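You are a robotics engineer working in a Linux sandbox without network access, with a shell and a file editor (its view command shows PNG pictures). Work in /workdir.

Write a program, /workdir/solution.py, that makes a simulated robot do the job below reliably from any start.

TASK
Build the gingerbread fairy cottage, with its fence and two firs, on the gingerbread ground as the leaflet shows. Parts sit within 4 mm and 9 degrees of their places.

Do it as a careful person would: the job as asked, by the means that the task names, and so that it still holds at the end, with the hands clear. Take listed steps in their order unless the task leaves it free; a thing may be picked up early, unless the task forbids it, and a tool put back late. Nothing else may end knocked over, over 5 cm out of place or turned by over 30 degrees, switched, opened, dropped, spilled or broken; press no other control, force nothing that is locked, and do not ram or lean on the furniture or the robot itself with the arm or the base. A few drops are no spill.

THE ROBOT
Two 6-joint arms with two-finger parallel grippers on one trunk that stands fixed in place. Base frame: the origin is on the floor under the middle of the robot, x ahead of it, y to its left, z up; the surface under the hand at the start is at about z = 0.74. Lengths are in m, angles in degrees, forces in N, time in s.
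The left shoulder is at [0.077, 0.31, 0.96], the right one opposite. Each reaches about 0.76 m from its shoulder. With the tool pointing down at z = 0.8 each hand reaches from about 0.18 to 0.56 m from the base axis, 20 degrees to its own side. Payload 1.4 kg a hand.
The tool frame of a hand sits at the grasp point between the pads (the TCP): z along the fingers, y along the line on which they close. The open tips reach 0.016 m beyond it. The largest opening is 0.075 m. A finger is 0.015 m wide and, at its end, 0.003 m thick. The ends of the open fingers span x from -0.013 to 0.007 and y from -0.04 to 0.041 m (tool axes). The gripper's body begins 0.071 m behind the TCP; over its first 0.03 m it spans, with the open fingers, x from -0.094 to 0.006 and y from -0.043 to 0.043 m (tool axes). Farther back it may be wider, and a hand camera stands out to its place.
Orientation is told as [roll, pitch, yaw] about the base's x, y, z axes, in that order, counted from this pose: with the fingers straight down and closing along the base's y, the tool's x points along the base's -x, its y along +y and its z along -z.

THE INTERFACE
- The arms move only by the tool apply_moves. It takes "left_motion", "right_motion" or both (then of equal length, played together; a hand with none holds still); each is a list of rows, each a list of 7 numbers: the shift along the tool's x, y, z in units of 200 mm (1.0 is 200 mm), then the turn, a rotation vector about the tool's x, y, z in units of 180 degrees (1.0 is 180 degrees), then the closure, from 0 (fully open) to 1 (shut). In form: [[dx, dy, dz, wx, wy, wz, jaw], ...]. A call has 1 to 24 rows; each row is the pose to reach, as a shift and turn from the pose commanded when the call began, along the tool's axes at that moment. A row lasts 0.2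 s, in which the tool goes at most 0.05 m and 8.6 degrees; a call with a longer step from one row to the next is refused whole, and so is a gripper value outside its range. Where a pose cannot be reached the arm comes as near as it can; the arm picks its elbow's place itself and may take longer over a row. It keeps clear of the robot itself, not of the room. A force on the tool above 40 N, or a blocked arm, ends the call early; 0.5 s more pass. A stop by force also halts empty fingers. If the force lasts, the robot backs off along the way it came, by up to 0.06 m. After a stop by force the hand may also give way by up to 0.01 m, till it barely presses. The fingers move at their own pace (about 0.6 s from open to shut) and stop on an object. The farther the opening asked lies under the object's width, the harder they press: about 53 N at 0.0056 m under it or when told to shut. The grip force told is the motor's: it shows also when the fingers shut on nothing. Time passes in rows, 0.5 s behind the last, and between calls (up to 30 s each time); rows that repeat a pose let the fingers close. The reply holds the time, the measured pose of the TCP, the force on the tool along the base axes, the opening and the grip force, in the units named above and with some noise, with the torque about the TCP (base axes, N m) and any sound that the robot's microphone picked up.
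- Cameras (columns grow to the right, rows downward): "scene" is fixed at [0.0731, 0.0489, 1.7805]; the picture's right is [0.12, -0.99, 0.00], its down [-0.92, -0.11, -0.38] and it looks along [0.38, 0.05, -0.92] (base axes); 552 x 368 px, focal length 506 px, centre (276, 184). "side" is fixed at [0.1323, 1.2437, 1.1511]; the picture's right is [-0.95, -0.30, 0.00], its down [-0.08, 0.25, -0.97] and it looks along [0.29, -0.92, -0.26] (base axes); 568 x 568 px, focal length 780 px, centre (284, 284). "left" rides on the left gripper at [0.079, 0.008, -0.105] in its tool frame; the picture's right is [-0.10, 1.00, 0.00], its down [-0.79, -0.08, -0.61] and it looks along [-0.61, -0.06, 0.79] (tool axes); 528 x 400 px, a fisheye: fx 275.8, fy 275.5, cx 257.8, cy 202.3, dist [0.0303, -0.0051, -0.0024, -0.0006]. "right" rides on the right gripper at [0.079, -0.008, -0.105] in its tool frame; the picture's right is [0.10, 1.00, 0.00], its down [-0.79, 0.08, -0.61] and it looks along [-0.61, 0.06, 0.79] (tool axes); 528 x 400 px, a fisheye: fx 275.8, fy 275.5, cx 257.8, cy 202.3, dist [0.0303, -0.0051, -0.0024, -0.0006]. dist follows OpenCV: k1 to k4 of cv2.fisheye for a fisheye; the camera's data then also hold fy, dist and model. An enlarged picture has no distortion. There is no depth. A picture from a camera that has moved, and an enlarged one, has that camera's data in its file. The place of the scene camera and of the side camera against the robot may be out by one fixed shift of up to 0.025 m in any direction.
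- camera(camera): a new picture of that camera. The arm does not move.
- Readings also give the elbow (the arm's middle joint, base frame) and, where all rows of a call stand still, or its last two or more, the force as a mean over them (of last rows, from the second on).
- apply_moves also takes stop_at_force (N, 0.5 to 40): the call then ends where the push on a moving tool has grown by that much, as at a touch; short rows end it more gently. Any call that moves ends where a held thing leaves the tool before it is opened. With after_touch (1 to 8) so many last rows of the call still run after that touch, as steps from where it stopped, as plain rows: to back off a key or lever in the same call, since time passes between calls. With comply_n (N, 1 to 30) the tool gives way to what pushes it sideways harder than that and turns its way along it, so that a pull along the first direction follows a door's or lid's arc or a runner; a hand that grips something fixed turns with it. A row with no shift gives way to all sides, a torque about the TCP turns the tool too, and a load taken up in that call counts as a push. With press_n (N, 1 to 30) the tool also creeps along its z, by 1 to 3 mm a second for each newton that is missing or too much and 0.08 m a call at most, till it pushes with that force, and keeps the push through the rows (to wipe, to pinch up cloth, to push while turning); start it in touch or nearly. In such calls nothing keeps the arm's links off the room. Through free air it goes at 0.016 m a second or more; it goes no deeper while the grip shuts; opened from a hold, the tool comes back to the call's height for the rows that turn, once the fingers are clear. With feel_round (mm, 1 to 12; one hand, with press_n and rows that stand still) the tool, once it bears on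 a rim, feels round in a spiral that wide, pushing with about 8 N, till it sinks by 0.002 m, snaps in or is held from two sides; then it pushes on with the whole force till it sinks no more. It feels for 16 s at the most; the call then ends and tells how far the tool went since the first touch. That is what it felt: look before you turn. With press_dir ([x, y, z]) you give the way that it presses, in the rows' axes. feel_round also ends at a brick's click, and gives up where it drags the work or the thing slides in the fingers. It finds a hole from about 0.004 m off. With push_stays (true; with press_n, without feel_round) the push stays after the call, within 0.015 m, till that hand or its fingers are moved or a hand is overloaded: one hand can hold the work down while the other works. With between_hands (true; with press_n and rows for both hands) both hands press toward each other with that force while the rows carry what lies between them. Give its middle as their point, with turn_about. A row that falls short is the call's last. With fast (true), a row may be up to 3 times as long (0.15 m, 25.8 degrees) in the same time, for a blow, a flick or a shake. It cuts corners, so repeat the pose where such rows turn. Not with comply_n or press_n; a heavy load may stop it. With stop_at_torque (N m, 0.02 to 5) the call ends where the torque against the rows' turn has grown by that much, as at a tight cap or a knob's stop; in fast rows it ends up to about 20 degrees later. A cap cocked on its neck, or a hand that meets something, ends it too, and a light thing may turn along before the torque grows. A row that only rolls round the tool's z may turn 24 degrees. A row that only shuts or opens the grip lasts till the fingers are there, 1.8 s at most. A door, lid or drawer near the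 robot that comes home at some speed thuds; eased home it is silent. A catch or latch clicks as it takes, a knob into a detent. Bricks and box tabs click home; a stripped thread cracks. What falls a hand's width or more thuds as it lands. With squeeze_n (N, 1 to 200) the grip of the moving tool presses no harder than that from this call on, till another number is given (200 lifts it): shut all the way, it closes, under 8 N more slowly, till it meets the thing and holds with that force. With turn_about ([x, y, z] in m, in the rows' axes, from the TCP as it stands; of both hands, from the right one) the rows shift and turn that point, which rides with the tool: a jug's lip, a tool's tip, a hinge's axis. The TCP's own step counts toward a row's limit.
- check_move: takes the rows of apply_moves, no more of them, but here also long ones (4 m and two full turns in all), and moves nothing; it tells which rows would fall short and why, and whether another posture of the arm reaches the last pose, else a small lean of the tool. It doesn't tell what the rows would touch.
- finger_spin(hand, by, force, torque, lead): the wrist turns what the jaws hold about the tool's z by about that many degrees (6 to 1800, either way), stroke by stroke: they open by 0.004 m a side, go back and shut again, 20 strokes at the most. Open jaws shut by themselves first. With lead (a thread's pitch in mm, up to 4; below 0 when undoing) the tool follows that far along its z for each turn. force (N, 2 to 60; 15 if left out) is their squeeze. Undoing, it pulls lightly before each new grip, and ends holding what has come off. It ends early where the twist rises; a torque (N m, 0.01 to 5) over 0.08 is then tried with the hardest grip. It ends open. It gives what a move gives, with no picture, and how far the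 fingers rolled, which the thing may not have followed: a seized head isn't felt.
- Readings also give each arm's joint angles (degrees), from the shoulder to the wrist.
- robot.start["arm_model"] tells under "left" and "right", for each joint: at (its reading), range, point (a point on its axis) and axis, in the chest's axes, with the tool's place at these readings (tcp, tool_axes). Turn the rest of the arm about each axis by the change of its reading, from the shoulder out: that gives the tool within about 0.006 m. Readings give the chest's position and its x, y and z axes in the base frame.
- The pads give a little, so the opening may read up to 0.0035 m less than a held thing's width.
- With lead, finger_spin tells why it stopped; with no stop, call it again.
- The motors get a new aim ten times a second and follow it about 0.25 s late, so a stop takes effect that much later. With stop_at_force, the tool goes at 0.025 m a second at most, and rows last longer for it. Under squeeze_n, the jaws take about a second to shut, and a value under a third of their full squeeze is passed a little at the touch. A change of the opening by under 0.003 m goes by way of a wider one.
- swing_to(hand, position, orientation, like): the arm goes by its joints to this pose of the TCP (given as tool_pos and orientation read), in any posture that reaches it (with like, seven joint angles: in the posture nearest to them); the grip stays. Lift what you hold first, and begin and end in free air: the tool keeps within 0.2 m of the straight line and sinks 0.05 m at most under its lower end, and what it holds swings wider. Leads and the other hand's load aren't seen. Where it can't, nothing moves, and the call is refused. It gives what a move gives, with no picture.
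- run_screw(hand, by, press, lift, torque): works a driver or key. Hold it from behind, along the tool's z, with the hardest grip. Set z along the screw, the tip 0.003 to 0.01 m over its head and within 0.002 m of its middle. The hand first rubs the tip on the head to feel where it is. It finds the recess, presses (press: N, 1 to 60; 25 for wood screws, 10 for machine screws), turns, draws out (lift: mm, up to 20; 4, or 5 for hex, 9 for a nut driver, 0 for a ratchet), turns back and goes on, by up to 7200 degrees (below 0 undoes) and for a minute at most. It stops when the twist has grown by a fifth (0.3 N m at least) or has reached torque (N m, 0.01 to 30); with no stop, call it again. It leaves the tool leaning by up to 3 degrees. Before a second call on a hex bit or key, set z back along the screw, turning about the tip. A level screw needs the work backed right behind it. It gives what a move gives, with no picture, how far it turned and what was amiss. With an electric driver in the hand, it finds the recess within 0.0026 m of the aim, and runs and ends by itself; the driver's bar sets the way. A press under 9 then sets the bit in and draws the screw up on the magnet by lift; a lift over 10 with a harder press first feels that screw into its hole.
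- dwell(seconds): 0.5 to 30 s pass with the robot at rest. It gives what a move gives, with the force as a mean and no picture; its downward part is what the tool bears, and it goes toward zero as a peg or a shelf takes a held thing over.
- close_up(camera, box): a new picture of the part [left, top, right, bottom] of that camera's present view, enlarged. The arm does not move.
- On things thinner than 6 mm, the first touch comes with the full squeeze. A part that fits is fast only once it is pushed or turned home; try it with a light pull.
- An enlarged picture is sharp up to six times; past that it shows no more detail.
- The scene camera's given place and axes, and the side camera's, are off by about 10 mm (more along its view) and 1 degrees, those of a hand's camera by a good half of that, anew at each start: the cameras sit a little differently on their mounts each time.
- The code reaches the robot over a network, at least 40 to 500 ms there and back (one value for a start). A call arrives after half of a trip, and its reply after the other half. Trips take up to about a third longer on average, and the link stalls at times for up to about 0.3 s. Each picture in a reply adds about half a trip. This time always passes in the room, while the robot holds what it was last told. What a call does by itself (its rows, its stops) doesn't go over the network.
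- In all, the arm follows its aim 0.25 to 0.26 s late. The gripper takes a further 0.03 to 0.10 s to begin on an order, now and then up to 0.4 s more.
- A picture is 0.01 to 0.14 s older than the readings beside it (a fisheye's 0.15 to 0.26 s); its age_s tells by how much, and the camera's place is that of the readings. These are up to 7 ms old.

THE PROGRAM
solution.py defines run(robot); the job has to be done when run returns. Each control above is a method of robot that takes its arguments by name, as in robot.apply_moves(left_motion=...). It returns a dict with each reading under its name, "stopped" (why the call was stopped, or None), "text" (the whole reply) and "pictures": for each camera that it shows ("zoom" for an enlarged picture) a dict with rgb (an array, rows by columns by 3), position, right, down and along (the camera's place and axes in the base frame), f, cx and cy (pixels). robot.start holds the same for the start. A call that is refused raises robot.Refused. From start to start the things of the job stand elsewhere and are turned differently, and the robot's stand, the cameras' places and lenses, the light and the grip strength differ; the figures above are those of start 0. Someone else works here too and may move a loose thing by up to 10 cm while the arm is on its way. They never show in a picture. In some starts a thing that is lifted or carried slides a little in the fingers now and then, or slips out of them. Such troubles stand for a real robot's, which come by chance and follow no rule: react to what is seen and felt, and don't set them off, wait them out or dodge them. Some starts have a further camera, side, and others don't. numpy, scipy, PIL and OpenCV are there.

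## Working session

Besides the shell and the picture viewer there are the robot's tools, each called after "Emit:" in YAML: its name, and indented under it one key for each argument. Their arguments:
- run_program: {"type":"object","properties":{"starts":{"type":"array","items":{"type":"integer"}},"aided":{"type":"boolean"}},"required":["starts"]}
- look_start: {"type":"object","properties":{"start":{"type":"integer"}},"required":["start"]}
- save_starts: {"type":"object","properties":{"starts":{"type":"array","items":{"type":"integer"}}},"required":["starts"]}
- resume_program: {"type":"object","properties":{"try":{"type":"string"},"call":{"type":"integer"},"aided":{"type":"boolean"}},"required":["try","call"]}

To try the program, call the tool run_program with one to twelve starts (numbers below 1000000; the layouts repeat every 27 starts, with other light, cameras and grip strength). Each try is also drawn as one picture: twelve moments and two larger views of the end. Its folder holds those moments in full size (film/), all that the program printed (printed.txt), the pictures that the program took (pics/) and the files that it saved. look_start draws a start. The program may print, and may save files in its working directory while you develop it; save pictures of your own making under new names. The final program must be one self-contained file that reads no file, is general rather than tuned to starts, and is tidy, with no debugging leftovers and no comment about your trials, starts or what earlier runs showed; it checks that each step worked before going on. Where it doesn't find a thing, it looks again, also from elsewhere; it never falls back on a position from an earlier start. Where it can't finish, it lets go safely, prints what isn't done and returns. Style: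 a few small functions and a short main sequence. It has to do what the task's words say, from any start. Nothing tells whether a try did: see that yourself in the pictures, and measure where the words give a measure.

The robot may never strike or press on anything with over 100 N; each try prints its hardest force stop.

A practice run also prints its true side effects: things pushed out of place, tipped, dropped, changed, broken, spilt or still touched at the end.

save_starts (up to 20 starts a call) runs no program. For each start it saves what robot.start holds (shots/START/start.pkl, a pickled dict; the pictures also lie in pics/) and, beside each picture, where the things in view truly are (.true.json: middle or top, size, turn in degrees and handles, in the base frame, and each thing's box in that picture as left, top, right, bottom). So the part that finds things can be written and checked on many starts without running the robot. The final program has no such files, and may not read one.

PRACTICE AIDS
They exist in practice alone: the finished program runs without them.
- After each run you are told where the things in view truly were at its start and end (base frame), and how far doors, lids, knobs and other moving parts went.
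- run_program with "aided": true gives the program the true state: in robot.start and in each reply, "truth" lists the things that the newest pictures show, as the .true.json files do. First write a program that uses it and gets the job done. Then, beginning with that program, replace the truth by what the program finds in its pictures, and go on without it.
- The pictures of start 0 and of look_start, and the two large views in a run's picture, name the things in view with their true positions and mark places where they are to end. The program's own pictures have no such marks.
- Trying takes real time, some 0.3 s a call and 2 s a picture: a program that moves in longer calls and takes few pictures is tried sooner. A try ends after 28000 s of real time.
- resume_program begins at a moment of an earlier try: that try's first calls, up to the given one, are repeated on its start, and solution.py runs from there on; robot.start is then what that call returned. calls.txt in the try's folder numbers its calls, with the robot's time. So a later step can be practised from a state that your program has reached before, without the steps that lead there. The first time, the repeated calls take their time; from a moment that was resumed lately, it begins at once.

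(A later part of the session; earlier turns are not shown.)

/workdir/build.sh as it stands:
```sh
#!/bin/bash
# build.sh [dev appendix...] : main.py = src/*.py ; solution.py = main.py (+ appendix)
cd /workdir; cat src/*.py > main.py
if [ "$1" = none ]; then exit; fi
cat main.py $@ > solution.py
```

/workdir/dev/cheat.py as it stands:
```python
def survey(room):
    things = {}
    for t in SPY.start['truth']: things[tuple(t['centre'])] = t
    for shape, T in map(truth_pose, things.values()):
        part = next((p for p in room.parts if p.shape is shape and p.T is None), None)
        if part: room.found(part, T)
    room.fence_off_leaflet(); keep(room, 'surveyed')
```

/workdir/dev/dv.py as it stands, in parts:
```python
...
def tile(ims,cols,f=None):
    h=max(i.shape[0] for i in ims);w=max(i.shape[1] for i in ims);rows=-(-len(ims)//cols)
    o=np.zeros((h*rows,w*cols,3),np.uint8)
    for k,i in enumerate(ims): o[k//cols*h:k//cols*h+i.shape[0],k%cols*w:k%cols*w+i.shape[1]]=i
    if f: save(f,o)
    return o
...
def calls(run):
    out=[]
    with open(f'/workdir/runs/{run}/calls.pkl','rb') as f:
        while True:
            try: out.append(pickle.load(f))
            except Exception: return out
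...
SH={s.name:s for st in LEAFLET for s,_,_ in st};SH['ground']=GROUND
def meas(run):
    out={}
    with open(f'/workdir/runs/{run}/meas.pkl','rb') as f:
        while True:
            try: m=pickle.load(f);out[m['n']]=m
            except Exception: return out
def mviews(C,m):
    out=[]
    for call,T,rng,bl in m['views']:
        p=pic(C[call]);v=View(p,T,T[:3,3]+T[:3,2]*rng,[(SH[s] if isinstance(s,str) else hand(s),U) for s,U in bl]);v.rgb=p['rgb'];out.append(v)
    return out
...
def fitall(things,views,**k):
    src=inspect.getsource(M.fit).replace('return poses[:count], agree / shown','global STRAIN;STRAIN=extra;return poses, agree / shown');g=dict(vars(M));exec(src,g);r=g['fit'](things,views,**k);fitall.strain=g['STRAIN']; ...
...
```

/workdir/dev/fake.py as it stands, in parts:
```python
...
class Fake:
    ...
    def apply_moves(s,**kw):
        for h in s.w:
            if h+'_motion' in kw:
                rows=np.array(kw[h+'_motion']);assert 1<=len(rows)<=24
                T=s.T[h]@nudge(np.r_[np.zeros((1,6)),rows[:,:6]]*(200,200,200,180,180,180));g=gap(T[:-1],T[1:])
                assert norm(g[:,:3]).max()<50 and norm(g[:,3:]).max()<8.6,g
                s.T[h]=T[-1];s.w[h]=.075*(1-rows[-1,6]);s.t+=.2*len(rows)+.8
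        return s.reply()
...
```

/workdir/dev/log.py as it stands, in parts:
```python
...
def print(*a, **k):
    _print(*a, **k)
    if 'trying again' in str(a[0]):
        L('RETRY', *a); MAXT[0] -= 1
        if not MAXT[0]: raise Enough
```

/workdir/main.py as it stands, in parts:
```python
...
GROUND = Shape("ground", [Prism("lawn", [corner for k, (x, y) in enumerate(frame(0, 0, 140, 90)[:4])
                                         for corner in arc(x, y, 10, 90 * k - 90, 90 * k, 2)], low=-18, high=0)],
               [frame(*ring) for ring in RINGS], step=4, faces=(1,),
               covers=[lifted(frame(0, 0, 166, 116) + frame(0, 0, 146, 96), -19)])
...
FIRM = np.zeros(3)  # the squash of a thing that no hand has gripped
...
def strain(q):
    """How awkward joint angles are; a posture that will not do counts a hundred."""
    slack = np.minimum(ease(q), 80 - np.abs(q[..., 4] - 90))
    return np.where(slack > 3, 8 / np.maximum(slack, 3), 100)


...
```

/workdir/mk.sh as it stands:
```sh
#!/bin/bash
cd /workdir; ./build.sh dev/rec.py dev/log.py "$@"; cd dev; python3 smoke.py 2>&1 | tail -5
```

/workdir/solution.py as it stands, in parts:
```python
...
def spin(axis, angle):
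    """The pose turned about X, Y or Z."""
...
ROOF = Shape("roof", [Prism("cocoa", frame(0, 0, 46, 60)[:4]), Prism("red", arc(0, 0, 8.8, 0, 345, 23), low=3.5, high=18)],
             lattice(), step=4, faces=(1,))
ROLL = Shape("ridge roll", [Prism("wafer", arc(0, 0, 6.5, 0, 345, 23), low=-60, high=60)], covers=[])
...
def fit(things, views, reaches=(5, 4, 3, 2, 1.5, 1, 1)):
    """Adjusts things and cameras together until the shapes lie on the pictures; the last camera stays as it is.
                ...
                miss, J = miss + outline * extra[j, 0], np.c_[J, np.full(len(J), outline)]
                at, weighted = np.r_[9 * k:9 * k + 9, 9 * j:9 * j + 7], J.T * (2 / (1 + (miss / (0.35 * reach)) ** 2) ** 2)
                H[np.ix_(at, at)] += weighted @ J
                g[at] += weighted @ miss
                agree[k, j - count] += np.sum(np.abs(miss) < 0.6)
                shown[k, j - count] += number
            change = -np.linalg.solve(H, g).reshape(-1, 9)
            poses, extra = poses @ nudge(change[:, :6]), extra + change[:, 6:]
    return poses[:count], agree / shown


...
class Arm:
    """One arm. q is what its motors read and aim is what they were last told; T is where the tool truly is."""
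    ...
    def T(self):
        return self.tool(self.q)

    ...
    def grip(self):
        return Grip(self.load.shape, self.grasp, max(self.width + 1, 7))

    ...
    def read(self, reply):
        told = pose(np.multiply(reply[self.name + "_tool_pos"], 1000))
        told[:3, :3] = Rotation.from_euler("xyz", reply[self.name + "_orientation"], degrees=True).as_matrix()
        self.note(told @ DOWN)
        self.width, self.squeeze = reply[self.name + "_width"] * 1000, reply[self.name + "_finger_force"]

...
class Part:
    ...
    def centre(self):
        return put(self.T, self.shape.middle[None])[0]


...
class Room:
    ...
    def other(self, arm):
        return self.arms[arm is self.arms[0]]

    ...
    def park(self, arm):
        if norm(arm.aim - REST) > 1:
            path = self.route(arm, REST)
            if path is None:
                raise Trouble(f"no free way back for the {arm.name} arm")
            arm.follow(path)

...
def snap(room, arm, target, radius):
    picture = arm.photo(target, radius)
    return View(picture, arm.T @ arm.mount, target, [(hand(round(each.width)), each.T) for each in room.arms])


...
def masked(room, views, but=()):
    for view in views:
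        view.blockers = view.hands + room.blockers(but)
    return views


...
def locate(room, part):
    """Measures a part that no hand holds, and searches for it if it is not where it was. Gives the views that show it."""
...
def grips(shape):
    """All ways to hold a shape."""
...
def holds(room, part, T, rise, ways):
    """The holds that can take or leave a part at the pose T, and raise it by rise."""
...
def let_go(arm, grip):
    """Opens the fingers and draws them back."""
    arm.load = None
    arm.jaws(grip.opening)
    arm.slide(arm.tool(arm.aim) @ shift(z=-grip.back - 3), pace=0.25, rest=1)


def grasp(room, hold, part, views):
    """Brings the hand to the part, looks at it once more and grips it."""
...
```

Emit:
run_program:
  starts: [9,8]
  aided: true

```text
start 9: the program ran to its end; ended at 584 s after 262 calls; force stops 0; side effects: hut back is still touched; picture: runs/017_start9/film.png
truly, at the start (base frame, m): gingerbread ground middle [0.359, -0.022, 0.751], turned 11.0 degrees; doorway gable middle [0.487, 0.331, 0.811], turned -87.0 degrees; window gable middle [0.536, 0.333, 0.811], turned -87.0 degrees; cottage door middle [0.34, -0.245, 0.775], turned -98.0 degrees; cottage fence middle [0.327, -0.342, 0.771], turned -98.0 degrees; cottage wall middle [0.382, 0.326, 0.776], turned -87.0 degrees; forked fir half middle [0.389, -0.262, 0.788], turned -98.0 degrees; pointed fir half middle [0.438, -0.269, 0.792], turned -98.0 degrees; cottage wall middle [0.432, 0.328, 0.776], turned -87.0 degrees; forked fir half middle [0.375, -0.365, 0.788], turned -98.0 degrees; pointed fir half middle [0.424, -0.372, 0.792], turned -98.0 degrees; cottage roof middle [0.227, 0.378, 0.76], turned -111.0 degrees; cottage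 roof middle [0.232, 0.226, 0.76], turned 39.0 degrees; wafer ridge roll middle [0.529, -0.337, 0.746], turned -19.0 degrees; marble roof board middle [0.241, 0.284, 0.744], turned -89.0 degrees; marble wafer board middle [0.248, -0.28, 0.748], turned -90.0 degrees
truly, at the end (base frame, m): gingerbread ground middle [0.359, -0.022, 0.751], turned 11.0 degrees; doorway gable middle [0.308, -0.048, 0.815], turned -169.0 degrees; window gable middle [0.263, 0.008, 0.955], turned 148.0 degrees; cottage door middle [0.34, -0.245, 0.775], turned -98.0 degrees; cottage fence middle [0.327, -0.342, 0.771], turned -98.0 degrees; cottage wall middle [0.382, 0.326, 0.776], turned -87.0 degrees; forked fir half middle [0.389, -0.262, 0.788], turned -98.0 degrees; pointed fir half middle [0.438, -0.269, 0.792], turned -98.0 degrees; cottage wall middle [0.432, 0.328, 0.776], turned -87.0 degrees; forked fir half middle [0.375, -0.365, 0.788], turned -98.0 degrees; pointed fir half middle [0.424, -0.372, 0.792], turned -98.0 degrees; cottage roof middle [0.227, 0.378, 0.76], turned -111.0 degrees; cottage roof middle [0.232, 0.226, 0.76], turned 39.0 degrees; wafer ridge roll middle [0.529, -0.337, 0.746], turned -19.0 degrees; marble roof board middle [0.241, 0.284, 0.744], turned -89.0 degrees; marble wafer board middle [0.248, -0.28, 0.748], turned -90.0 degrees
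the left arm was stopped: stopped in row 1 (left hand): the held thing left the tool; the commanded pose is now the measured one; trying again
the left arm is at the end of its reach; trying again
the fingers missed the window gable; trying again
the right arm was stopped: stopped in row 1 (right hand): the held thing left the tool; the commanded pose is now the measured one; trying again
end t=584 calls=262 cpu=129 built=1

start 8: the program ran to its end; ended at 631 s after 290 calls; force stops 0; side effects: none; picture: runs/017_start8/film.png
truly, at the start (base frame, m): gingerbread ground middle [0.476, 0.065, 0.751], turned -93.0 degrees; doorway gable middle [0.515, 0.381, 0.811], turned -100.0 degrees; window gable middle [0.564, 0.373, 0.811], turned -100.0 degrees; cottage door middle [0.476, -0.213, 0.775], turned -100.0 degrees; cottage fence middle [0.46, -0.308, 0.771], turned -100.0 degrees; cottage wall middle [0.412, 0.399, 0.776], turned -100.0 degrees; forked fir half middle [0.524, -0.231, 0.788], turned -100.0 degrees; pointed fir half middle [0.573, -0.239, 0.792], turned -100.0 degrees; cottage wall middle [0.461, 0.391, 0.776], turned -100.0 degrees; forked fir half middle [0.506, -0.333, 0.788], turned -100.0 degrees; pointed fir half middle [0.555, -0.342, 0.792], turned -100.0 degrees; cottage roof middle [0.284, 0.369, 0.76], turned -155.0 degrees; cottage roof middle [0.255, 0.217, 0.76], turned -176.0 degrees; wafer ridge roll middle [0.289, -0.143, 0.761], turned -78.0 degrees; moss brownie middle [0.338, -0.48, 0.758], turned -90.0 degrees; marble roof board middle [0.284, 0.331, 0.744], turned -91.0 degrees
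truly, at the end (base frame, m): gingerbread ground middle [0.476, 0.065, 0.751], turned -93.0 degrees; doorway gable middle [0.464, 0.121, 0.815], turned -92.0 degrees; window gable middle [0.543, 0.118, 0.815], turned -92.0 degrees; cottage door middle [0.476, -0.213, 0.775], turned -100.0 degrees; cottage fence middle [0.46, -0.308, 0.771], turned -100.0 degrees; cottage wall middle [0.504, 0.161, 0.792], turned 178.0 degrees; forked fir half middle [0.524, -0.231, 0.788], turned -100.0 degrees; pointed fir half middle [0.573, -0.239, 0.792], turned -100.0 degrees; cottage wall middle [0.502, 0.078, 0.792], turned 178.0 degrees; forked fir half middle [0.506, -0.333, 0.788], turned -100.0 degrees; pointed fir half middle [0.555, -0.342, 0.792], turned -100.0 degrees; cottage roof middle [0.284, 0.369, 0.76], turned -155.0 degrees; cottage roof middle [0.255, 0.217, 0.76], turned -176.0 degrees; wafer ridge roll middle [0.289, -0.143, 0.761], turned -78.0 degrees; fir drying rack middle [0.515, -0.282, 0.749], turned -100.0 degrees; toadstool brownie middle [0.458, -0.48, 0.758], turned -90.0 degrees
the left arm was stopped: stopped in row 1 (left hand): the held thing left the tool; the commanded pose is now the measured one; trying again
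the left arm was stopped: stopped in row 1 (left hand): the held thing left the tool; the commanded pose is now the measured one; trying again
the left arm was stopped: stopped in row 1 (left hand): the held thing left the tool; the commanded pose is now the measured one; trying again
the right arm was stopped: stopped in row 1 (right hand): the held thing left the tool; the commanded pose is now the measured one; trying again
end t=631 calls=290 cpu=111 built=4
```

```bash
cd /workdir; sed -n '/STATE surveyed/,$p' runs/017_start8/log.txt | sed 's/cpu *[0-9]* //; s/  */ /g' | cut -c1-150 | head -100
```

```text
 77 205 STATE surveyed
 79 209 measure True [79] doorway gable [0.73] moved [-2.5 -0.7 1.7 -0.2 -0. -0.2]
 79 209 plan doorway gable left w7 tips [12. 87.6 0. ] z [-0.5 -0.87 0. ] cost 0.9;
 82 216 measure True [79, 82] doorway gable [0.73 0.66] moved [ 0.6 -0.6 -0. -0. -0. 0. ]
 85 222 stroke passed 1.3 sq 18.4/0 tool [ 0.3 0.5 1.3 -0.3 0.1 0.1] F [-1.9, -0.1, 0.6]
 86 223 jaws 8 -> 9.1 0.0
 88 226 jaws TROUBLE the left arm was stopped: stopped in row 1 (left hand): the held thing left the tool; the commanded pose is now the measured one
 89 228 jaws 19 -> 19.0 0.0
 90 230 pick TROUBLE the left arm was stopped: stopped in row 1 (left hand): the held thing left the tool; the commanded pose is now the measured one
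 90 230 RETRY the left arm was stopped: stopped in row 1 (left hand): the held thing left the tool; the commanded pose is now the measured one; trying
 92 233 measure False [92] doorway gable [0.18] moved [ 0. 0. 0. -0. -0. 0.]
 114 278 pose doorway gable [114] [530.5 385.9 806.1] 1.28 0.56
 116 282 pose doorway gable [114, 116] [529.4 383. 807.9] 1.42 0.59
 116 282 identify doorway gable True left 0
 118 285 measure True [118] doorway gable [0.62] moved [-0.5 1.8 -0.4 -0.1 -0. 0.1]
 118 285 plan doorway gable left w72 tips [-0. 86.6 3.5] z [-0. -0.81 0.59] cost 4.9;
 121 294 measure True [118, 121] doorway gable [0.65 0.68] moved [ 0.4 -1. 1.1 -0.3 0. 0.1]
 124 300 stroke passed -0.5 sq 75.0/0 tool [-2.6 0.1 -0.5 0. -0.5 0.1] F [-1.3, -0.1, 1.3]
 125 304 stroke passed -1.6 sq 75.0/0 tool [ 1.5 0.2 -1.6 -0. 0.3 -0.2] F [-1.3, 0.9, 2.7]
 126 307 stroke passed -1.5 sq 75.0/0 tool [-1.4 0.3 -1.5 0.1 0.1 -0. ] F [-0.4, 0.0, 1.6]
 127 308 jaws 0 -> 70.3 5.9
 132 319 measure True [131, 132] doorway gable [0.28 0.75] moved [-0.1 -3.6 0.7 -8.1 0.7 -0.2] ground [0.82 0.76] moved [-0.5 0.7 0.5 0.1 0.1 0.1]
 134 325 stroke passed 6.5 sq 67.6/9 load [ 1.5 -6.5 -1.9 0.2 0.2 0.2] F [0.5, 0.7, 1.9]
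 135 328 push_home True [ 1.3 0.9 0.1 -0.1 0.1 -0.1] F [-0.2, 0.8, 1.6]
 137 328 measure True [136, 137] doorway gable [0.34 0.73] moved [-0.1 -0.6 0.5 1.6 0.5 0.4] ground [0.88 0.77] moved [ 0.1 -0.7 -0.8 -0.1 0. -0. ]
 137 328 seated doorway gable True [1.7 0.8 0.9 1.4 0.6 0.2]
 138 330 jaws 75 -> 75.2 0.1
 141 333 measure True [140, 141] doorway gable [0.31 0.76] moved [-0.7 -0.1 0. -1.3 -0.6 -0.4] ground [0.89 0.8 ] moved [ 0.4 0.4 0.4 0.1 -0. -0. ]
 141 333 seated doorway gable True [ 1.4 0.3 0.6 0.2 0.1 -0.1]
 141 333 STATE built doorway gable
 143 337 measure True [143] window gable [0.82] moved [-1.5 -0.7 -0.1 -0.1 0.1 -0.3]
 143 337 plan window gable left w7 tips [12. 87.6 0. ] z [-0.5 -0.87 0. ] cost 1.1;
 146 349 measure True [143, 146] window gable [0.83 0.88] moved [ 1.5 -1.4 1.5 -0.6 -0.3 0.3]
 149 355 stroke passed 2.6 sq 18.8/0 tool [-1.5 -0.3 2.6 0.1 -0.2 0. ] F [4.4, -1.1, -0.3]
 150 357 jaws 8 -> 7.9 0.0
 152 360 jaws TROUBLE the left arm was stopped: stopped in row 1 (left hand): the held thing left the tool; the commanded pose is now the measured one
 153 361 jaws 19 -> 18.8 0.1
 154 363 pick TROUBLE the left arm was stopped: stopped in row 1 (left hand): the held thing left the tool; the commanded pose is now the measured one
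 154 363 RETRY the left arm was stopped: stopped in row 1 (left hand): the held thing left the tool; the commanded pose is now the measured one; tryin
 156 365 measure True [156] window gable [0.63] moved [ -1.4 -1.2 -15.5 -15.4 0.6 -0.3]
 156 365 plan window gable left w72 tips [ 0. 87.3 -4.2] z [ 0. -0.71 -0.71] cost 6.1;
 158 370 measure True [156, 158] window gable [0.58 0.84] moved [ 0.2 2.6 -0.4 1.2 0.2 0.2]
 161 377 stroke passed -1.0 sq 74.7/0 tool [-1.2 -1.3 -1. 0.2 -0.1 -0. ] F [-1.9, -1.1, 0.8]
 162 379 jaws 0 -> 68.8 5.7
 167 389 measure True [166, 167] window gable [0.34 0.62] moved [ 0.4 -3.6 -4.1 7.7 -1.8 0. ] ground [0.71 0.43] moved [0.4 0.6 0.4 0.2 0.1 0.1]
 169 395 stroke passed 3.4 sq 67.5/11 load [-0.9 -3.4 -0.1 0. 0. -0. ] F [0.0, -0.6, 0.6]
 171 400 push_home True [-0.6 -0. 0.3 0. -0.1 -0.1] F [-0.1, 0.2, 1.8]
 173 400 measure True [172, 173] window gable [0.26 0.69] moved [-0.2 -0. -0.3 0.6 0.1 -0.3] ground [0.81 0.52] moved [ 0.5 0.2 -1.2 -0.1 0.2 0.2]
 173 400 seated window gable True [-1.1 0.9 0.3 0.9 -0.1 -0.2]
 174 402 jaws 75 -> 74.9 0.1
 177 405 measure True [176, 177] window gable [0.25 0.78] moved [-0.9 0.4 -0.6 -0.3 0.4 0.6] ground [0.74 0.63] moved [ 0.2 -0.7 1.6 -0. 0. -0.1]
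 177 405 seated window gable True [-2.3 -0.2 -0.9 0.6 0.3 0.5]
 177 405 STATE built window gable
 179 410 measure True [179] wall [0.75] moved [ 3.6 -0.6 3. -0.4 0.5 0.2]
 179 410 plan wall left w7 tips [-1.9 37.3 0. ] z [ 0.26 -0.97 0. ] cost 3.8;
 182 419 measure True [179, 182] wall [0.75 0.86] moved [-0.7 -0.6 -0.9 0.5 -0.1 -0.2]
 185 426 stroke passed 1.9 sq 18.9/0 tool [ 1.3 1. 1.9 0. -0.1 0.1] F [-0.2, 0.0, 0.3]
 186 427 jaws 8 -> 8.2 0.0
 187 429 jaws 5 -> 6.2 13.2
 192 440 measure True [191, 192] wall [0.78 0.55] moved [ 0. 1.8 -0.1 0.2 0.3 0.2] ground [0.7 0.78] moved [-1.1 -0.4 -0.8 -0. -0.4 -0.3]
 194 445 stroke passed 6.1 sq 6.2/13 load [-0.5 -6.2 -0.4 -0.1 0.1 -0.3] F [-1.8, 0.5, -0.3]
 200 460 push_home True [-0.7 0.2 -0.9 0.3 0.1 -0.1] F [0.9, -0.2, 4.1]
 202 460 measure True [201, 202] wall [0.38 0.42] moved [-0.1 -0.8 0.4 -0.1 -0.3 -0.3] ground [0.53 0.65] moved [ 0. 0.1 -0.6 -0. -0.1 0. ]
 202 460 seated wall True [-0.6 0.3 -0.5 0.2 -0.2 -0.2]
 203 463 jaws 19 -> 19.2 0.1
 206 465 measure True [205, 206] wall [0.55 0.47] moved [ 0.2 0.6 0.4 -0.3 -0.2 0. ] ground [0.53 0.76] moved [ 0.4 -0.3 0.8 0. 0. -0.1]
 206 465 seated wall True [-0.2 0.1 -0.5 -0.1 -0.3 -0.2]
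 206 465 STATE built wall
 208 468 measure True [208] wall [0.77] moved [ 1.3 1.8 1.1 -0.7 0.3 0. ]
 208 468 plan wall left w7 tips [-1.9 37.3 0. ] z [ 0.26 -0.97 0. ] cost 3.0;
 211 477 measure True [208, 211] wall [0.79 0.81] moved [ 0.3 -0.1 -1.3 0.5 -0.1 -0.1]
 214 484 stroke passed 1.9 sq 19.1/0 tool [-0.4 -0.3 1.9 0.2 -0. 0. ] F [-0.9, -0.2, 1.3]
 215 485 jaws 8 -> 8.4 0.1
 217 488 jaws TROUBLE the left arm was stopped: stopped in row 1 (left hand): the held thing left the tool; the commanded pose is now the measured one
 218 490 jaws 19 -> 18.9 0.0
 219 492 pick TROUBLE the left arm was stopped: stopped in row 1 (left hand): the held thing left the tool; the commanded pose is now the measured one
 219 492 RETRY the left arm was stopped: stopped in row 1 (left hand): the held thing left the tool; the commanded pose is now the measured one; tryin
 221 494 measure True [221] wall [0.55] moved [ 3.5 -5.4 3.1 -1.7 0.7 1.3]
 221 494 plan wall left w7 tips [-1.9 37.3 0. ] z [ 0.26 -0.97 0. ] cost 3.7;
 223 496 measure True [221, 223] wall [0.51 0.59] moved [-0.7 1.2 -2.1 -0.3 -0.8 -1.4]
 226 503 stroke passed 1.1 sq 18.9/0 tool [ 1.2 -0.1 1.1 -0.1 0.1 0. ] F [0.3, -0.1, 0.4]
 227 504 jaws 8 -> 7.5 0.1
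 228 506 jaws 5 -> 5.0 2.0
 229 507 jaws 8 -> 8.0 0.1
 230 508 jaws 4 -> 4.7 4.9
 235 519 measure True [234, 235] wall [0.34 0.56] moved [-2.2 -0.7 0.4 0.1 0. 0.7] ground [0.73 0.8 ] moved [-0.4 0. 0.3 -0.2 0.2 0.2]
 237 525 stroke passed 7.8 sq 4.7/4 load [-0.7 -7.9 -1.3 0.1 0. -0.3] F [2.2, -1.0, 0.7]
 243 539 push_home True [ 1.1 -2.4 0.8 -0.2 -0. 0.4] F [-0.4, -0.3, 0.4]
 245 539 measure True [244, 245] wall [0.35 0.5 ] moved [-0.5 6. 0.2 -0.4 -0.3 -2.9] ground [0.64 0.76] moved [-0.8 0. -0.7 0.1 -0.2 -0. ]
 245 539 seated wall False [ 0.3 4. 1.9 -0.4 -0.3 -2.6]
 248 544 measure True [247, 248] wall [0.76 0.52] moved [-0. 1. -0.3 0.2 0.3 0.3] ground [0.69 0.78] moved [0.1 0.4 0.9 0. 0.1 0.1]
 250 550 stroke passed 5.7 sq 4.7/5 load [ 0.8 -5.7 0.7 0.2 0.1 0. ] F [0.7, 0.8, 1.0]
 259 572 push_home False [ 2.4 2.3 2.3 -0.1 0.1 0.7] F [-4.0, 2.7, 3.5]
 262 575 measure True [261, 262] wall [0.8 0.53] moved [-0.9 -3.1 0.1 -0.1 -0.1 -0.6] ground [0.66 0.73] moved [-0.7 0.3 -0.1 -0. -0.1 0. ]
 264 581 stroke passed 6.4 sq 4.7/5 load [-1.4 -6.4 -0.6 0.1 -0.1 -0.1] F [0.9, 0.1, 0.2]
 270 595 push_home True [ 1. 1.5 1.1 -0.3 0.1 0.4] F [0.5, -0.5, 1.4]
 272 595 measure True [271, 272] wall [0.37 0.45] moved [-0.4 -1. 0.2 0. -0.1 -2.3] ground [0.62 0.72] moved [ 0.7 -0.5 -1.1 -0. -0.1 -0.1]
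 272 595 seated wall True [ 0.8 1.6 0.2 -0.3 0.2 -1.8]
 273 598 jaws 19 -> 18.8 0.0
 276 600 measure True [275, 276] wall [0.49 0.46] moved [-0.1 -0.9 0.4 0.3 0.5 1.6] ground [0.59 0.75] moved [ 0.6 -0.1 0.9 0.1 0. -0. ]
```

```bash
cd /workdir/dev; cat > t35.py <<'E'
from dv import *
for run,rs in(('017_start8',[(85,90),(150,153),(215,218),(227,231),(283,290)]),):
    C=calls(run)
    for a,b in rs:
        for i in range(a,min(b,len(C))):
            n,kw,d=C[i]
            if 'left_width' not in d: continue
            h='left' if 'left_motion' in kw or kw.get('hand')=='left' else 'right'
            print(i,n[:5],d['t'],round(75*(1-kw[h+'_motion'][-1][6]),1) if n[0]=='a' else '',d[h+'_width'],d[h+'_finger_force'],np.array(d[h+'_tool_pos'])*1e3,d[h+'_contact_force'],bool(d['stopped']))
        print()
print(C[87][2]['text'])
E
python3 t35.py; sed -n '/STATE surveyed/,$p' ../runs/017_start9/log.txt | sed 's/cpu *[0-9]* //; s/  */ /g' | grep -v 'RETRY\|pick TR' | cut -c1-135
```

```text
85 apply 222.2 19.0 0.0184 0.1 [513.5 362.9 845.3] [-1.9, -0.1, 0.6] False
86 apply 223.4 8.2 0.0091 0.0 [514.  362.8 845.4] [0.4, -0.9, 0.1] False
87 apply 225.3 4.8 0.0055 1.3 [513.9 362.9 845.1] [-1.4, 0.8, 0.1] True
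88 swing 226.3  0.005 2.4 [514.  362.8 845.2] [-0.1, -0.3, 0.2] True
89 apply 227.5 19.0 0.019 0.0 [514.  362.6 845.2] [0.1, -0.3, 0.4] False

150 apply 356.6 8.2 0.0079 0.0 [562.8 351.7 843.2] [-1.5, 0.4, 0.6] False
151 apply 358.5 4.8 0.0054 1.1 [563.5 351.2 844.2] [-1.2, -0.1, -0.1] True
152 swing 359.5  0.0049 1.2 [563.6 351.3 844.2] [-1.2, 0.0, -0.6] False

215 apply 485.2 8.2 0.0084 0.1 [459.7 386.4 798.4] [0.0, -0.2, 1.2] False
216 apply 487.0 4.8 0.0053 2.6 [459.1 385.8 796.2] [-0.8, -0.1, -0.1] True
217 swing 488.0  0.0048 3.7 [459.  385.6 796.3] [0.5, -0.5, -0.7] True

227 apply 504.0 8.2 0.0075 0.1 [459.9 388.  793.6] [1.0, 0.1, 0.9] False
228 apply 505.5 4.8 0.005 2.0 [459.4 388.7 793.3] [1.2, 0.7, 1.6] False
229 apply 507.0 7.5 0.008 0.1 [459.9 388.9 793.3] [-0.3, 0.5, 0.6] False
230 apply 508.5 4.1 0.0047 4.9 [459.3 388.4 793.2] [0.7, -0.9, 0.6] False

283 apply 617.0 19.0 0.0183 0.1 [ 457.4 -316.9  793.7] [-4.5, -0.6, 0.9] False
284 apply 620.2 19.0 0.0183 0.1 [ 456.7 -313.4  779.1] [-0.2, -0.5, 0.2] False
285 apply 623.5 19.0 0.0183 0.1 [ 457.2 -310.8  779.7] [-0.5, -1.2, 1.1] False
286 apply 624.7 8.2 0.0091 0.0 [ 456.1 -311.3  778.6] [1.6, -0.5, -0.1] False
287 apply 626.5 4.8 0.0052 2.1 [ 456.4 -310.3  777.9] [1.3, -0.6, -0.3] True
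288 swing 627.5  0.0053 2.8 [ 456.4 -310.1  777.9] [-0.6, -0.8, -0.3] False
289 apply 628.7 19.0 0.0193 0.0 [ 456.4 -310.2  777.9] [1.0, -0.6, 0.2] False

t: 225.3
left_tool_pos: [0.5139, 0.3629, 0.8451]
left_orientation: [4.4, -29.6, 77.2]
left_contact_force: [-1.4, 0.8, 0.1]
left_mean force: [1.24, -0.37, 0.48]
left_moment: [0.0, 0.01, 0.03]
left_width: 0.0055
left_finger_force: 1.3
left_joint angles: [-2.2, 45.3, 0.0, 72.5, 58.7, 119.7, 75.2]
left_elbow: [0.2673, 0.3068, 1.146]
right_tool_pos: [0.2616, -0.4711, 1.1073]
right_orientation: [-13.4, -21.3, -2.3]
right_contact_force: [-0.3, -0.2, -0.3]
right_mean force: [0.41, 0.21, 0.15]
right_moment: [0.01, 0.02, -0.01]
right_width: 0.0749
right_finger_force: 0.1
right_joint angles: [-35.4, -9.9, 0.0, 85.0, 79.9, 90.0, -30.6]
right_elbow: [0.0384, -0.287, 1.2213]
left joints allow a turn about the tool's z of: [200.0, -40.0]
chest position: [-0.0002, 0.0001, 0.9601]
chest axes: [[1.0, 0.0, 0.0], [0.0, 1.0, 0.0], [0.0, 0.0, 1.0]]
stopped in row 1 (left hand): the held thing left the tool; the commanded pose is now the measured one
 120 287 STATE surveyed
 122 291 measure True [122] doorway gable [0.79] moved [-0.8 1.7 -1.5 -0. -0. -0.2]
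 122 291 plan doorway gable left w7 tips [ 0. 107.5 0. ] z [ 0. -1. 0.] cost 0.7;
 125 303 measure True [122, 125] doorway gable [0.79 0.89] moved [ 1.5 -0.8 1.4 0. 0. 0.2]
 128 309 stroke passed 1.7 sq 19.4/0 tool [ 0.6 0.3 1.7 0. -0.1 0. ] F [1.0, -0.6, -0.3]
 129 310 jaws 8 -> 8.5 0.1
 131 313 jaws TROUBLE the left arm was stopped: stopped in row 1 (left hand): the held thing left the tool; the commanded pose is now t
 132 314 jaws 19 -> 19.0 0.2
 135 318 measure False [135] doorway gable [0.21] moved [-0. 0. 0. -0. 0. 0.]
 158 364 pose doorway gable [158] [496.9 334.3 802.6] 0.81 0.27
 160 367 pose doorway gable [158, 160] [502.6 336.3 807.6] 0.99 0.53
 160 367 identify doorway gable True left 0
 162 370 measure True [162] doorway gable [0.58] moved [-0.6 2.4 1.3 0.3 0.1 0.3]
 162 370 plan doorway gable left w72 tips [ 0. 86.2 -2.7] z [ 0. -0.89 -0.45] cost 4.1;
 165 379 measure True [162, 165] doorway gable [0.58 0.72] moved [ 0.7 -1.4 -1.3 0. -0.1 -0.2]
 168 385 stroke passed -1.1 sq 75.0/0 tool [-1.6 -0.8 -1.1 0.1 -0.5 0.2] F [0.2, -0.4, 1.0]
 169 387 jaws 0 -> 70.1 5.1
 174 397 measure True [173, 174] doorway gable [0.57 0.75] moved [-0.5 -1.8 0.2 7.1 -0. -0.4] ground [0.55 0.77] moved [ 0.7 -1. 0.2 0.
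 176 402 stroke passed 5.6 sq 68.4/6 load [ 0.7 -5.6 0.9 -0.1 -0.1 0.1] F [-0.4, -0.2, 0.4]
 177 405 push_home True [-0.1 0.3 -1.6 0.4 -0. -0.1] F [-1.6, 1.7, 2.2]
 179 405 measure True [178, 179] doorway gable [0.48 0.62] moved [ 0.1 -0.2 0.9 -1.3 0.8 0. ] ground [0.51 0.79] moved [ 0.5 0.8 -0.3 0
 179 405 seated doorway gable True [ 0.5 1. -0.9 -0.9 0.6 -0.1]
 180 407 jaws 75 -> 75.0 0.0
 183 409 measure True [182, 183] doorway gable [0.5 0.56] moved [-0.6 0.8 1. 1. -0.5 -0.2] ground [0.49 0.84] moved [ 0.6 0.1 0.7 -0.1 
 183 409 seated doorway gable True [ 0.6 1.1 -0. 0. -0. -0.4]
 183 409 STATE built doorway gable
 185 414 measure True [185] window gable [0.86] moved [-3. 0.6 -0.2 -0. 0.3 -0. ]
 185 414 plan window gable left w72 tips [ 0. 85.8 -1.9] z [ 0. -0.95 -0.31] cost 3.7;
 188 423 measure True [185, 188] window gable [0.88 0.89] moved [-0.4 1. 0. 0.3 -0. -0. ]
 191 430 stroke passed -1.3 sq 75.0/0 tool [-1.8 -0.5 -1.3 0.3 -0.3 -0.3] F [-0.5, -0.2, 0.5]
 192 431 jaws 0 -> 68.9 15.6
 197 440 measure True [196, 197] window gable [0.79 0.82] moved [-0.5 -2.3 0.6 1.2 -0.2 -0.1] ground [0.67 0.59] moved [-1. -0.8 -1.6 -
 199 446 stroke passed 0.4 sq 68.4/7 load [-0.7 -0.4 -3.1 0.6 0.3 -0.1] F [0.0, 1.0, 3.7]
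 200 449 stroke passed 0.3 sq 68.3/8 load [ 0.1 -0.3 -1.4 0.3 0.1 0. ] F [1.5, -0.4, 3.9]
 201 452 stroke passed 0.9 sq 68.3/8 load [ 0.7 -0.8 0. 0. -0.3 0.1] F [-0.1, 0.9, 2.2]
 202 455 stroke passed 1.6 sq 68.3/7 load [-0.3 -1.6 -0.6 0.1 0.2 0. ] F [1.2, -0.1, 2.7]
 205 457 measure True [204, 205] window gable [0.78 0.83] moved [ 0.3 0.3 6.2 -13.7 0.2 0.3] ground [0.74 0.54] moved [1. 0.3 0.6 0.2 0
 207 463 stroke passed 1.0 sq 68.4/7 load [ 0. -1. -0.6 0.1 -0.1 0.1] F [-0.3, 0.9, 2.6]
 208 466 stroke passed 0.9 sq 68.4/7 load [ 0. -0.9 -0.1 -0.1 -0. -0.1] F [-0.3, 0.6, 2.6]
 209 469 stroke passed 2.4 sq 68.4/7 load [ 1.5 -2.4 0.1 -0.1 -0.2 0.2] F [-0.2, -0.5, 2.1]
 212 476 push_home True [ 1.6 -4.9 5.1 -1. -0. 0.1] F [-1.1, 1.7, 0.5]
 214 476 measure True [213, 214] window gable [0.75 0.74] moved [ -0.1 2.5 12.1 -26.4 0.8 -0.1] ground [0.62 0.6 ] moved [-1.4 -0.2 0.1
 214 476 seated window gable False [ -0.2 -1.9 16. -27.4 1.2 0.3]
 217 482 measure True [216, 217] window gable [0.77 0.76] moved [-0.1 0.3 3.8 -9. -0.4 -0.2] ground [0.76 0.55] moved [ 1.2 0.8 0.3 -0.
 219 488 stroke passed 0.8 sq 68.3/7 load [-1.8 -0.7 -3.8 0.7 -0.1 -0.1] F [0.0, 0.2, 2.6]
 220 491 stroke passed 1.3 sq 68.3/7 load [-0.5 -1.3 -1.6 0.3 0. -0. ] F [1.6, 0.1, 2.8]
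 221 494 stroke passed 2.6 sq 68.3/8 load [ 1.1 -2.6 1.3 -0.2 0.2 0.2] F [-0.1, 0.8, 1.5]
 225 503 push_home True [ 1.9 -7. 6.7 -1.3 0.3 0.5] F [0.1, -0.3, 0.5]
 227 503 measure True [226, 227] window gable [0.18 0.57] moved [ 0.7 3.4 1. -21.8 0.6 1. ] ground [0.7 0.33] moved [-0.7 -1.8 0.3 -0.1
 227 503 seated window gable False [ 1.3 -3.6 7.9 -23.3 1. 1.5]
 227 503 insert TROUBLE the left arm is at the end of its reach
 227 503 plan window gable left w69 tips [ 0.3 90.4 5.9] z [ 0.01 -0.03 -1. ] cost 6.9; right w7 tips [ 0. 107.5 0. ] z [ 0. -1. 0.] co
 232 523 measure True [230, 232] window gable [0.73 0.11] moved [ 1.2 -3.8 4.9 -4.3 0.1 -0.2]
 234 527 measure True [230, 232, 234] window gable [0.81 0.09 0. ] moved [-0.4 -1.4 3.8 -1.1 -0.1 -0.1]
 237 533 stroke passed -1.0 sq 19.5/1 tool [ 0.8 -16.4 -1. 2.8 0.2 -1.9] F [-0.5, -2.9, 3.5]
 238 536 stroke passed -2.2 sq 19.6/0 tool [ 0.5 3. -2.2 -0.5 -0. 0. ] F [-1.7, -4.2, 3.2]
 239 540 stroke passed -1.8 sq 19.6/0 tool [-0.4 9.4 -1.8 -1.4 0.2 1.1] F [-1.1, -4.3, 2.1]
 240 541 jaws 8 -> 8.9 0.2
 241 542 jaws 5 -> 3.8 0.0
 242 543 jaws 8 -> 7.6 0.0
 243 545 jaws 4 -> 3.3 0.0
 244 546 jaws 7 -> 6.5 0.1
 245 548 jaws 3 -> 3.8 0.2
 246 549 jaws 19 -> 18.6 0.0
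 247 551 hand_over TROUBLE the fingers missed the window gable
 247 551 plan window gable left w69 tips [-0.7 95.5 -0.1] z [ 0.01 0.06 -1. ] cost 6.8; right w7 tips [ 2.1 104.8 0. ] z [ 0.26 -0.97 0
 252 568 measure True [250, 252] window gable [0.44 0.24] moved [-1.5 -0.5 -1.7 5.7 -2. 0.9]
 254 570 measure True [250, 252, 254] window gable [0.81 0.75 0.14] moved [ 0.9 -2.3 -2.2 6.1 1.8 -1.5]
 257 577 stroke passed 3.1 sq 18.6/0 tool [-0.7 1.3 3.1 0.1 -0.3 -0.3] F [0.3, 0.0, 0.9]
 258 578 jaws 8 -> 8.2 0.1
 260 581 jaws TROUBLE the right arm was stopped: stopped in row 1 (right hand): the held thing left the tool; the commanded pose is now
 261 582 jaws 19 -> 19.5 0.1
 262 584 hand_over TROUBLE the right arm was stopped: stopped in row 1 (right hand): the held thing left the tool; the commanded pose i
 262 584 end
```

```bash
cd /workdir; cat dev/exp3.py dev/exp4.py | cut -c1-220; cd dev; cat > t36.py <<'E'
from dv import *
for run in('012_start8','013_start8','014_start8'):
    C=calls(run);s='';last=None
    for i,(n,kw,d) in enumerate(C):
        if n!='apply_moves': continue
        h='left' if 'left_motion' in kw else 'right';j=[round(75*(1-r[6]),1) for r in kw[h+'_motion']]
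        if j[-1]<30 and(j[-1]!=last or d['stopped'] or j[0]!=j[-1]): s+=f" {h[0]}{j[0] if j[0]!=j[-1] else ''}{'~%d~'%len(j) if j[0]!=j[-1] else ''}{j[-1]}{'q%d'%kw['squeeze_n'] if 'squeeze_n' in kw else ''}>{d[h+'_width']*1e3:.1f}/{d[h+'_finger_force']:.0f}{'!' if d['stopped'] else ''}"
        last=j[-1]
    print(run,s)
E
python3 t36.py
```

```text
_learn = learn_arms
def learn_arms(room):
    _learn(room)
    left, right = room.arms; out = []
    left.opening = 22
    room.travel(left, left.solve(pose((380, 60, 960)) @ spin(Z, -20) @ spin(X, -35) @ DOWN))
    target = put(left.T, np.array([[-20, 0, -35]]))[0]
    for way in (Y, X, -X, -Y, Z):
        q, eyes = free_stands(room, right, target, 200, 330, 500)
        k = (unit(eyes - target) @ (left.T[:3, :3] @ way)).argmax()
        room.travel(right, q[k], rest=1); v = snap(room, right, target, 115); out.append((v.call, v.T, left.T, left.width))
    pickle.dump(out, open('hand.pkl', 'wb'))
    room.park(right); left.opening = 75; room.park(left)
LEAFLET[2:] = []
def assemble(room):
    for shape, lo, hi, cap in ((WALL, 0, 8, 200), (FENCE, 0, 8, 200), (ROOF, 17, 19, 200), (DOORWAY_GABLE, 0, 8, 13), (DOOR, 0, 8, 13)):
        try:
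            part = min((p for p in room.parts if p.shape is shape and p.T is not None), key=lambda p: p.centre[0])
            views = locate(room, part)
            hs = holds(room, part, part.T, 5, [g for g in grips(shape) if lo <= g.width <= hi])
            hold = min(hs, key=lambda h: h.cost + h.grip.cost); arm = hold.arm; other = room.other(arm)
            room.park(other); grasp(room, hold, part, views); out = f'{shape.name} {arm.width:.1f}:'
            for d in (0.5, 1.3, 2, 0.5, 2.7, 0.5, 3.4, 0.5):
                arm.jaws(hold.grip.width + 8); arm.jaws(hold.grip.width - d, squeeze_n=cap); out += f' {d}: {arm.width:.1f}({SPY.last[arm.name + "_finger_force"]:.0f})'
                if d > 1: arm.play([arm.aim] * 15); out += f'>{arm.width:.1f}({SPY.last[arm.name + "_finger_force"]:.0f})'
                else: snap(room, arm, part.centre, part.shape.radius); out += f' #{SPY.n}'
            print(out); let_go(arm, hold.grip)
        except (Trouble, ValueError) as e: print(shape.name, e)
012_start8  l22.0>21.4/0 l0.0q4>6.7/5 l22.0>22.6/0 l0.0q4>62.9/4 l0.0q7>49.8/0! l0.0>0.1/9 r22.0>22.0/0 r0.0q4>5.9/8 r22.0>21.9/0 r0.0q4>5.9/5 r22.0>21.6/0 l0.0>0.1/9 r22.0>21.6/0 l0.0q4>17.6/4 r22.0>21.6/0 r28.0>27.8/0
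013_start8  l0.0q3>17.4/6 l0.0q3>18.1/2 l0.0q3>17.5/3 l0.0q3>17.7/4 l0.0q3>18.1/3 l22.0>22.0/0 l0.0q3>5.6/55 l22.0>21.8/0 l0.0q3>3.4/23 l22.0>22.4/0 l0.0q3>3.0/56 l22.0>22.6/0 l0.0q3>2.6/57 l22.0>22.1/0 l0.0q3>3.3/6 l22.0>22.1/0 l22.0>22.1/0 r0.0q3>6.1/6 r22.0>22.0/0 r0.0q3>5.9/5 r22.0>21.9/0 r0.0q3>5.6/6 r22.0>21.6/0 r0.0q3>5.1/6 r22.0>22.0/0 r0.0q3>4.6/6 r22.0>22.0/0
014_start8  l22.0>21.6/0 l6.5>6.2/0 l15.0>15.3/0 l6.5q200>6.3/0 l15.0>15.6/0 l5.7q200>5.2/2 l15.0>14.9/0 l5.0q200>4.9/4 l15.0>15.2/0 l6.5q200>6.6/0 l15.0>15.1/0 l4.3q200>4.2/4 l15.0>15.5/0 l6.5q200>6.8/0 l15.0>15.0/0 l3.6q200>4.2/6 l15.0>15.1/0 l6.5q200>6.3/0 l22.0>21.5/0 l22.0>21.5/0 r6.5>7.2/0 r15.0>15.0/0 r6.5q200>5.9/1 r15.0>14.7/0 r5.7q200>5.9/0 r15.0>15.1/0 r5.0q200>5.5/7 r15.0>15.3/0 r6.5q200>6.7/0 r15.0>14.9/0 r4.3q200>5.3/9 r15.0>15.6/0 r6.5q200>7.0/0 r15.0>14.9/0 r3.6q200>5.3/11 r15.0>15.4/0 r6.5q200>6.5/0 r22.0>21.7/0 l17.5>18.3/2! l22.0>21.8/0 l6.5>6.7/6 l15.0>14.8/0 l6.5q13>7.3/0 l15.0>15.2/0 l5.7q13>5.9/27! r22.0>21.7/0 l5.7>5.3/27 r22.0>21.7/0 r6.5>7.2/0 r15.0>15.5/0 r6.5q13>8.9/0 r15.0>14.8/0 r5.7q13>6.2/47 r5.7>5.2/0!
```

```bash
cd /workdir/dev; cat > t37.py <<'E'
from dv import *
run='017_start8';C=calls(run);MS=meas(run);ims=[]
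for n in(82,121,146,158,182,192,206,211,223,235,276):
    m=MS[n];V=mviews(C,m);S=[SH[s] for s in m['names']]
    P,ag=fitall([(s,T,(6,6,6,4,4,4),(.02,.02,.3) if s is not GROUND else FIRM) for s,T in zip(S,m['after'])],V)
    print(n,m['names'][0],'size',np.exp(fitall.strain[0])*(1,1,7),ag[0],'lean %.1f'%np.degrees(np.arcsin(P[0][2,2])))
    if n in(146,158,211,223): ims.append(cv2.resize(V[-1].rgb,(330,330),interpolation=cv2.INTER_AREA))
tile(ims,4,'../v/a.png')
E
python3 t37.py
```

```text
82 doorway gable size [1.   1.   7.04] [0.73 0.65] lean 4.2
121 doorway gable size [1.   0.99 5.07] [0.85 0.75] lean -18.3
146 window gable size [0.99 0.98 6.84] [0.82 0.88] lean 4.5
158 window gable size [0.99 0.99 4.91] [0.88 0.92] lean 18.8
182 wall size [1.   0.98 7.02] [0.75 0.87] lean -0.1
192 wall size [1.  1.  6.2] [0.8  0.51] lean -0.7
206 wall size [0.99 0.99 7.01] [0.54 0.47] lean 0.3
211 wall size [0.99 0.98 6.88] [0.79 0.81] lean 0.3
223 wall size [1.   0.99 5.11] [0.8  0.73] lean -0.0
235 wall size [1.   0.99 5.15] [0.31 0.57] lean 0.3
276 wall size [1.   0.99 4.45] [0.48 0.52] lean 0.0
```

View /workdir/v/a.png

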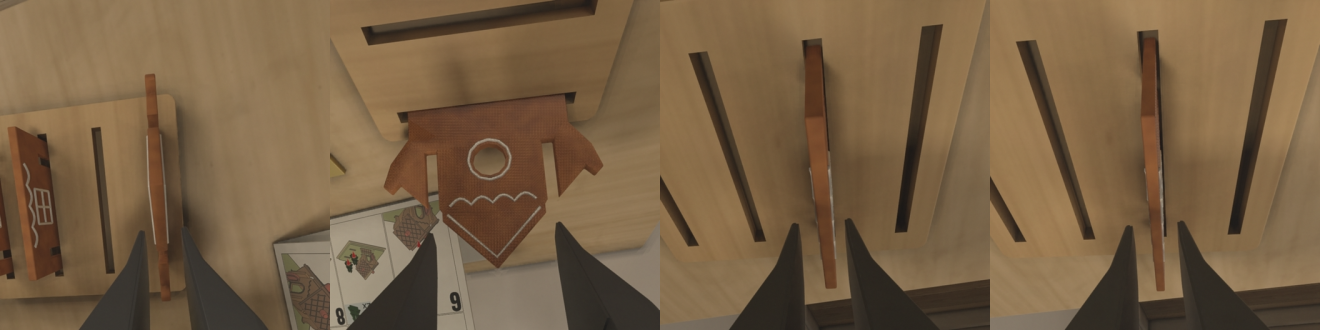

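```bash
cd /workdir
cat > dev/exp5.py <<'E'
import inspect
def thickness(room, arm, part, views):
    v = masked(room, views[:1] + [snap(room, arm, part.centre, part.shape.radius + 15)], but=[part]); best = (0, 0)
    for lean in 0, 8, -8:
        P, ag = fit([(part.shape, part.T @ spin(X, lean), (6, 6, 6, 4, 4, 4), (0.01, 0.01, 0.3))], v[1:])
        best = max(best, (ag.mean(), 7 * np.exp(STRAIN[0, 2])))
        if best[0] > 0.7: break
    return best[1]
def raw(arm, openings, **k):
    rows = [[0] * 6 + [1 - o / 75] for o in openings]; t = SPY.t
    r = arm.robot.apply_moves(**{arm.name + '_motion': rows}, **k); arm.opening = openings[-1]; arm.read(r)
    if r['stopped']: arm.aim = arm.q
    return f"{arm.width:.1f}/{arm.squeeze:.0f}{'!' if r['stopped'] else ''}({SPY.t - t:.0f}s)"
METHODS = dict(ramp=[(lambda a, o=o: raw(a, [10.5] * 2) and raw(a, list(np.linspace(10.5, o, 20))), o) for o in (6.4, 6, 5.6, 5.2)],
               step=[(lambda a, o=o: raw(a, [o] * 3), o) for o in (6.6, 6.2, 5.8, 5.4)],
               slow=[(lambda a, o=o: raw(a, [o] * 8, squeeze_n=6), o) for o in (6.5, 6.1, 6.1)],
               shut=[(lambda a, o=o: raw(a, [0] * 3, squeeze_n=o), o) for o in (5, 5, 7)])
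def assemble(room):
    Arm.clasp = lambda arm, w: setattr(arm, 'squeeze', 5) or setattr(arm, 'width', 7)
    k = int(room.ground.T[0, 3] > 420) * 2
    for part in sorted(room.parts, key=lambda p: p.centre[0]):
        if part.shape in (ROOF, ROLL): continue
        try:
            views = locate(room, part)
            hs = holds(room, part, part.T, 5, [g for g in grips(part.shape) if g.width == 7])
            if not hs: continue
            hold = min(hs, key=lambda h: h.cost + h.grip.cost); arm = hold.arm
            room.park(room.other(arm)); grasp(room, hold, part, views); name = ['ramp', 'step', 'ramp', 'slow', 'shut'][k % 5]; k += 1
            out = f'{part.shape.name[:4]} {arm.name[0]} {thickness(room, arm, part, views):.1f} {name}'
            for method, o in METHODS[name]:
                out += f' |{o}: {method(arm)}'; out += ' ' + raw(arm, [arm.opening] * 8)[:-4]; raw(arm, [19] * 6, squeeze_n=200)
                t = thickness(room, arm, part, views); out += f' ={t:.1f}'
                if t < 5.8: break
            print(out); let_go(arm, hold.grip)
        except Trouble as e: print(part.shape.name, e)
E
./mk.sh dev/cheat.py dev/exp5.py; sed -i 's/^    return poses\[:count\], agree \/ shown/    globals()["STRAIN"] = extra\n&/' solution.py; grep -c 'globals()\["STRAIN' solution.py
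```

```text
end t=42 calls=16 cpu=5 built=0
1
```

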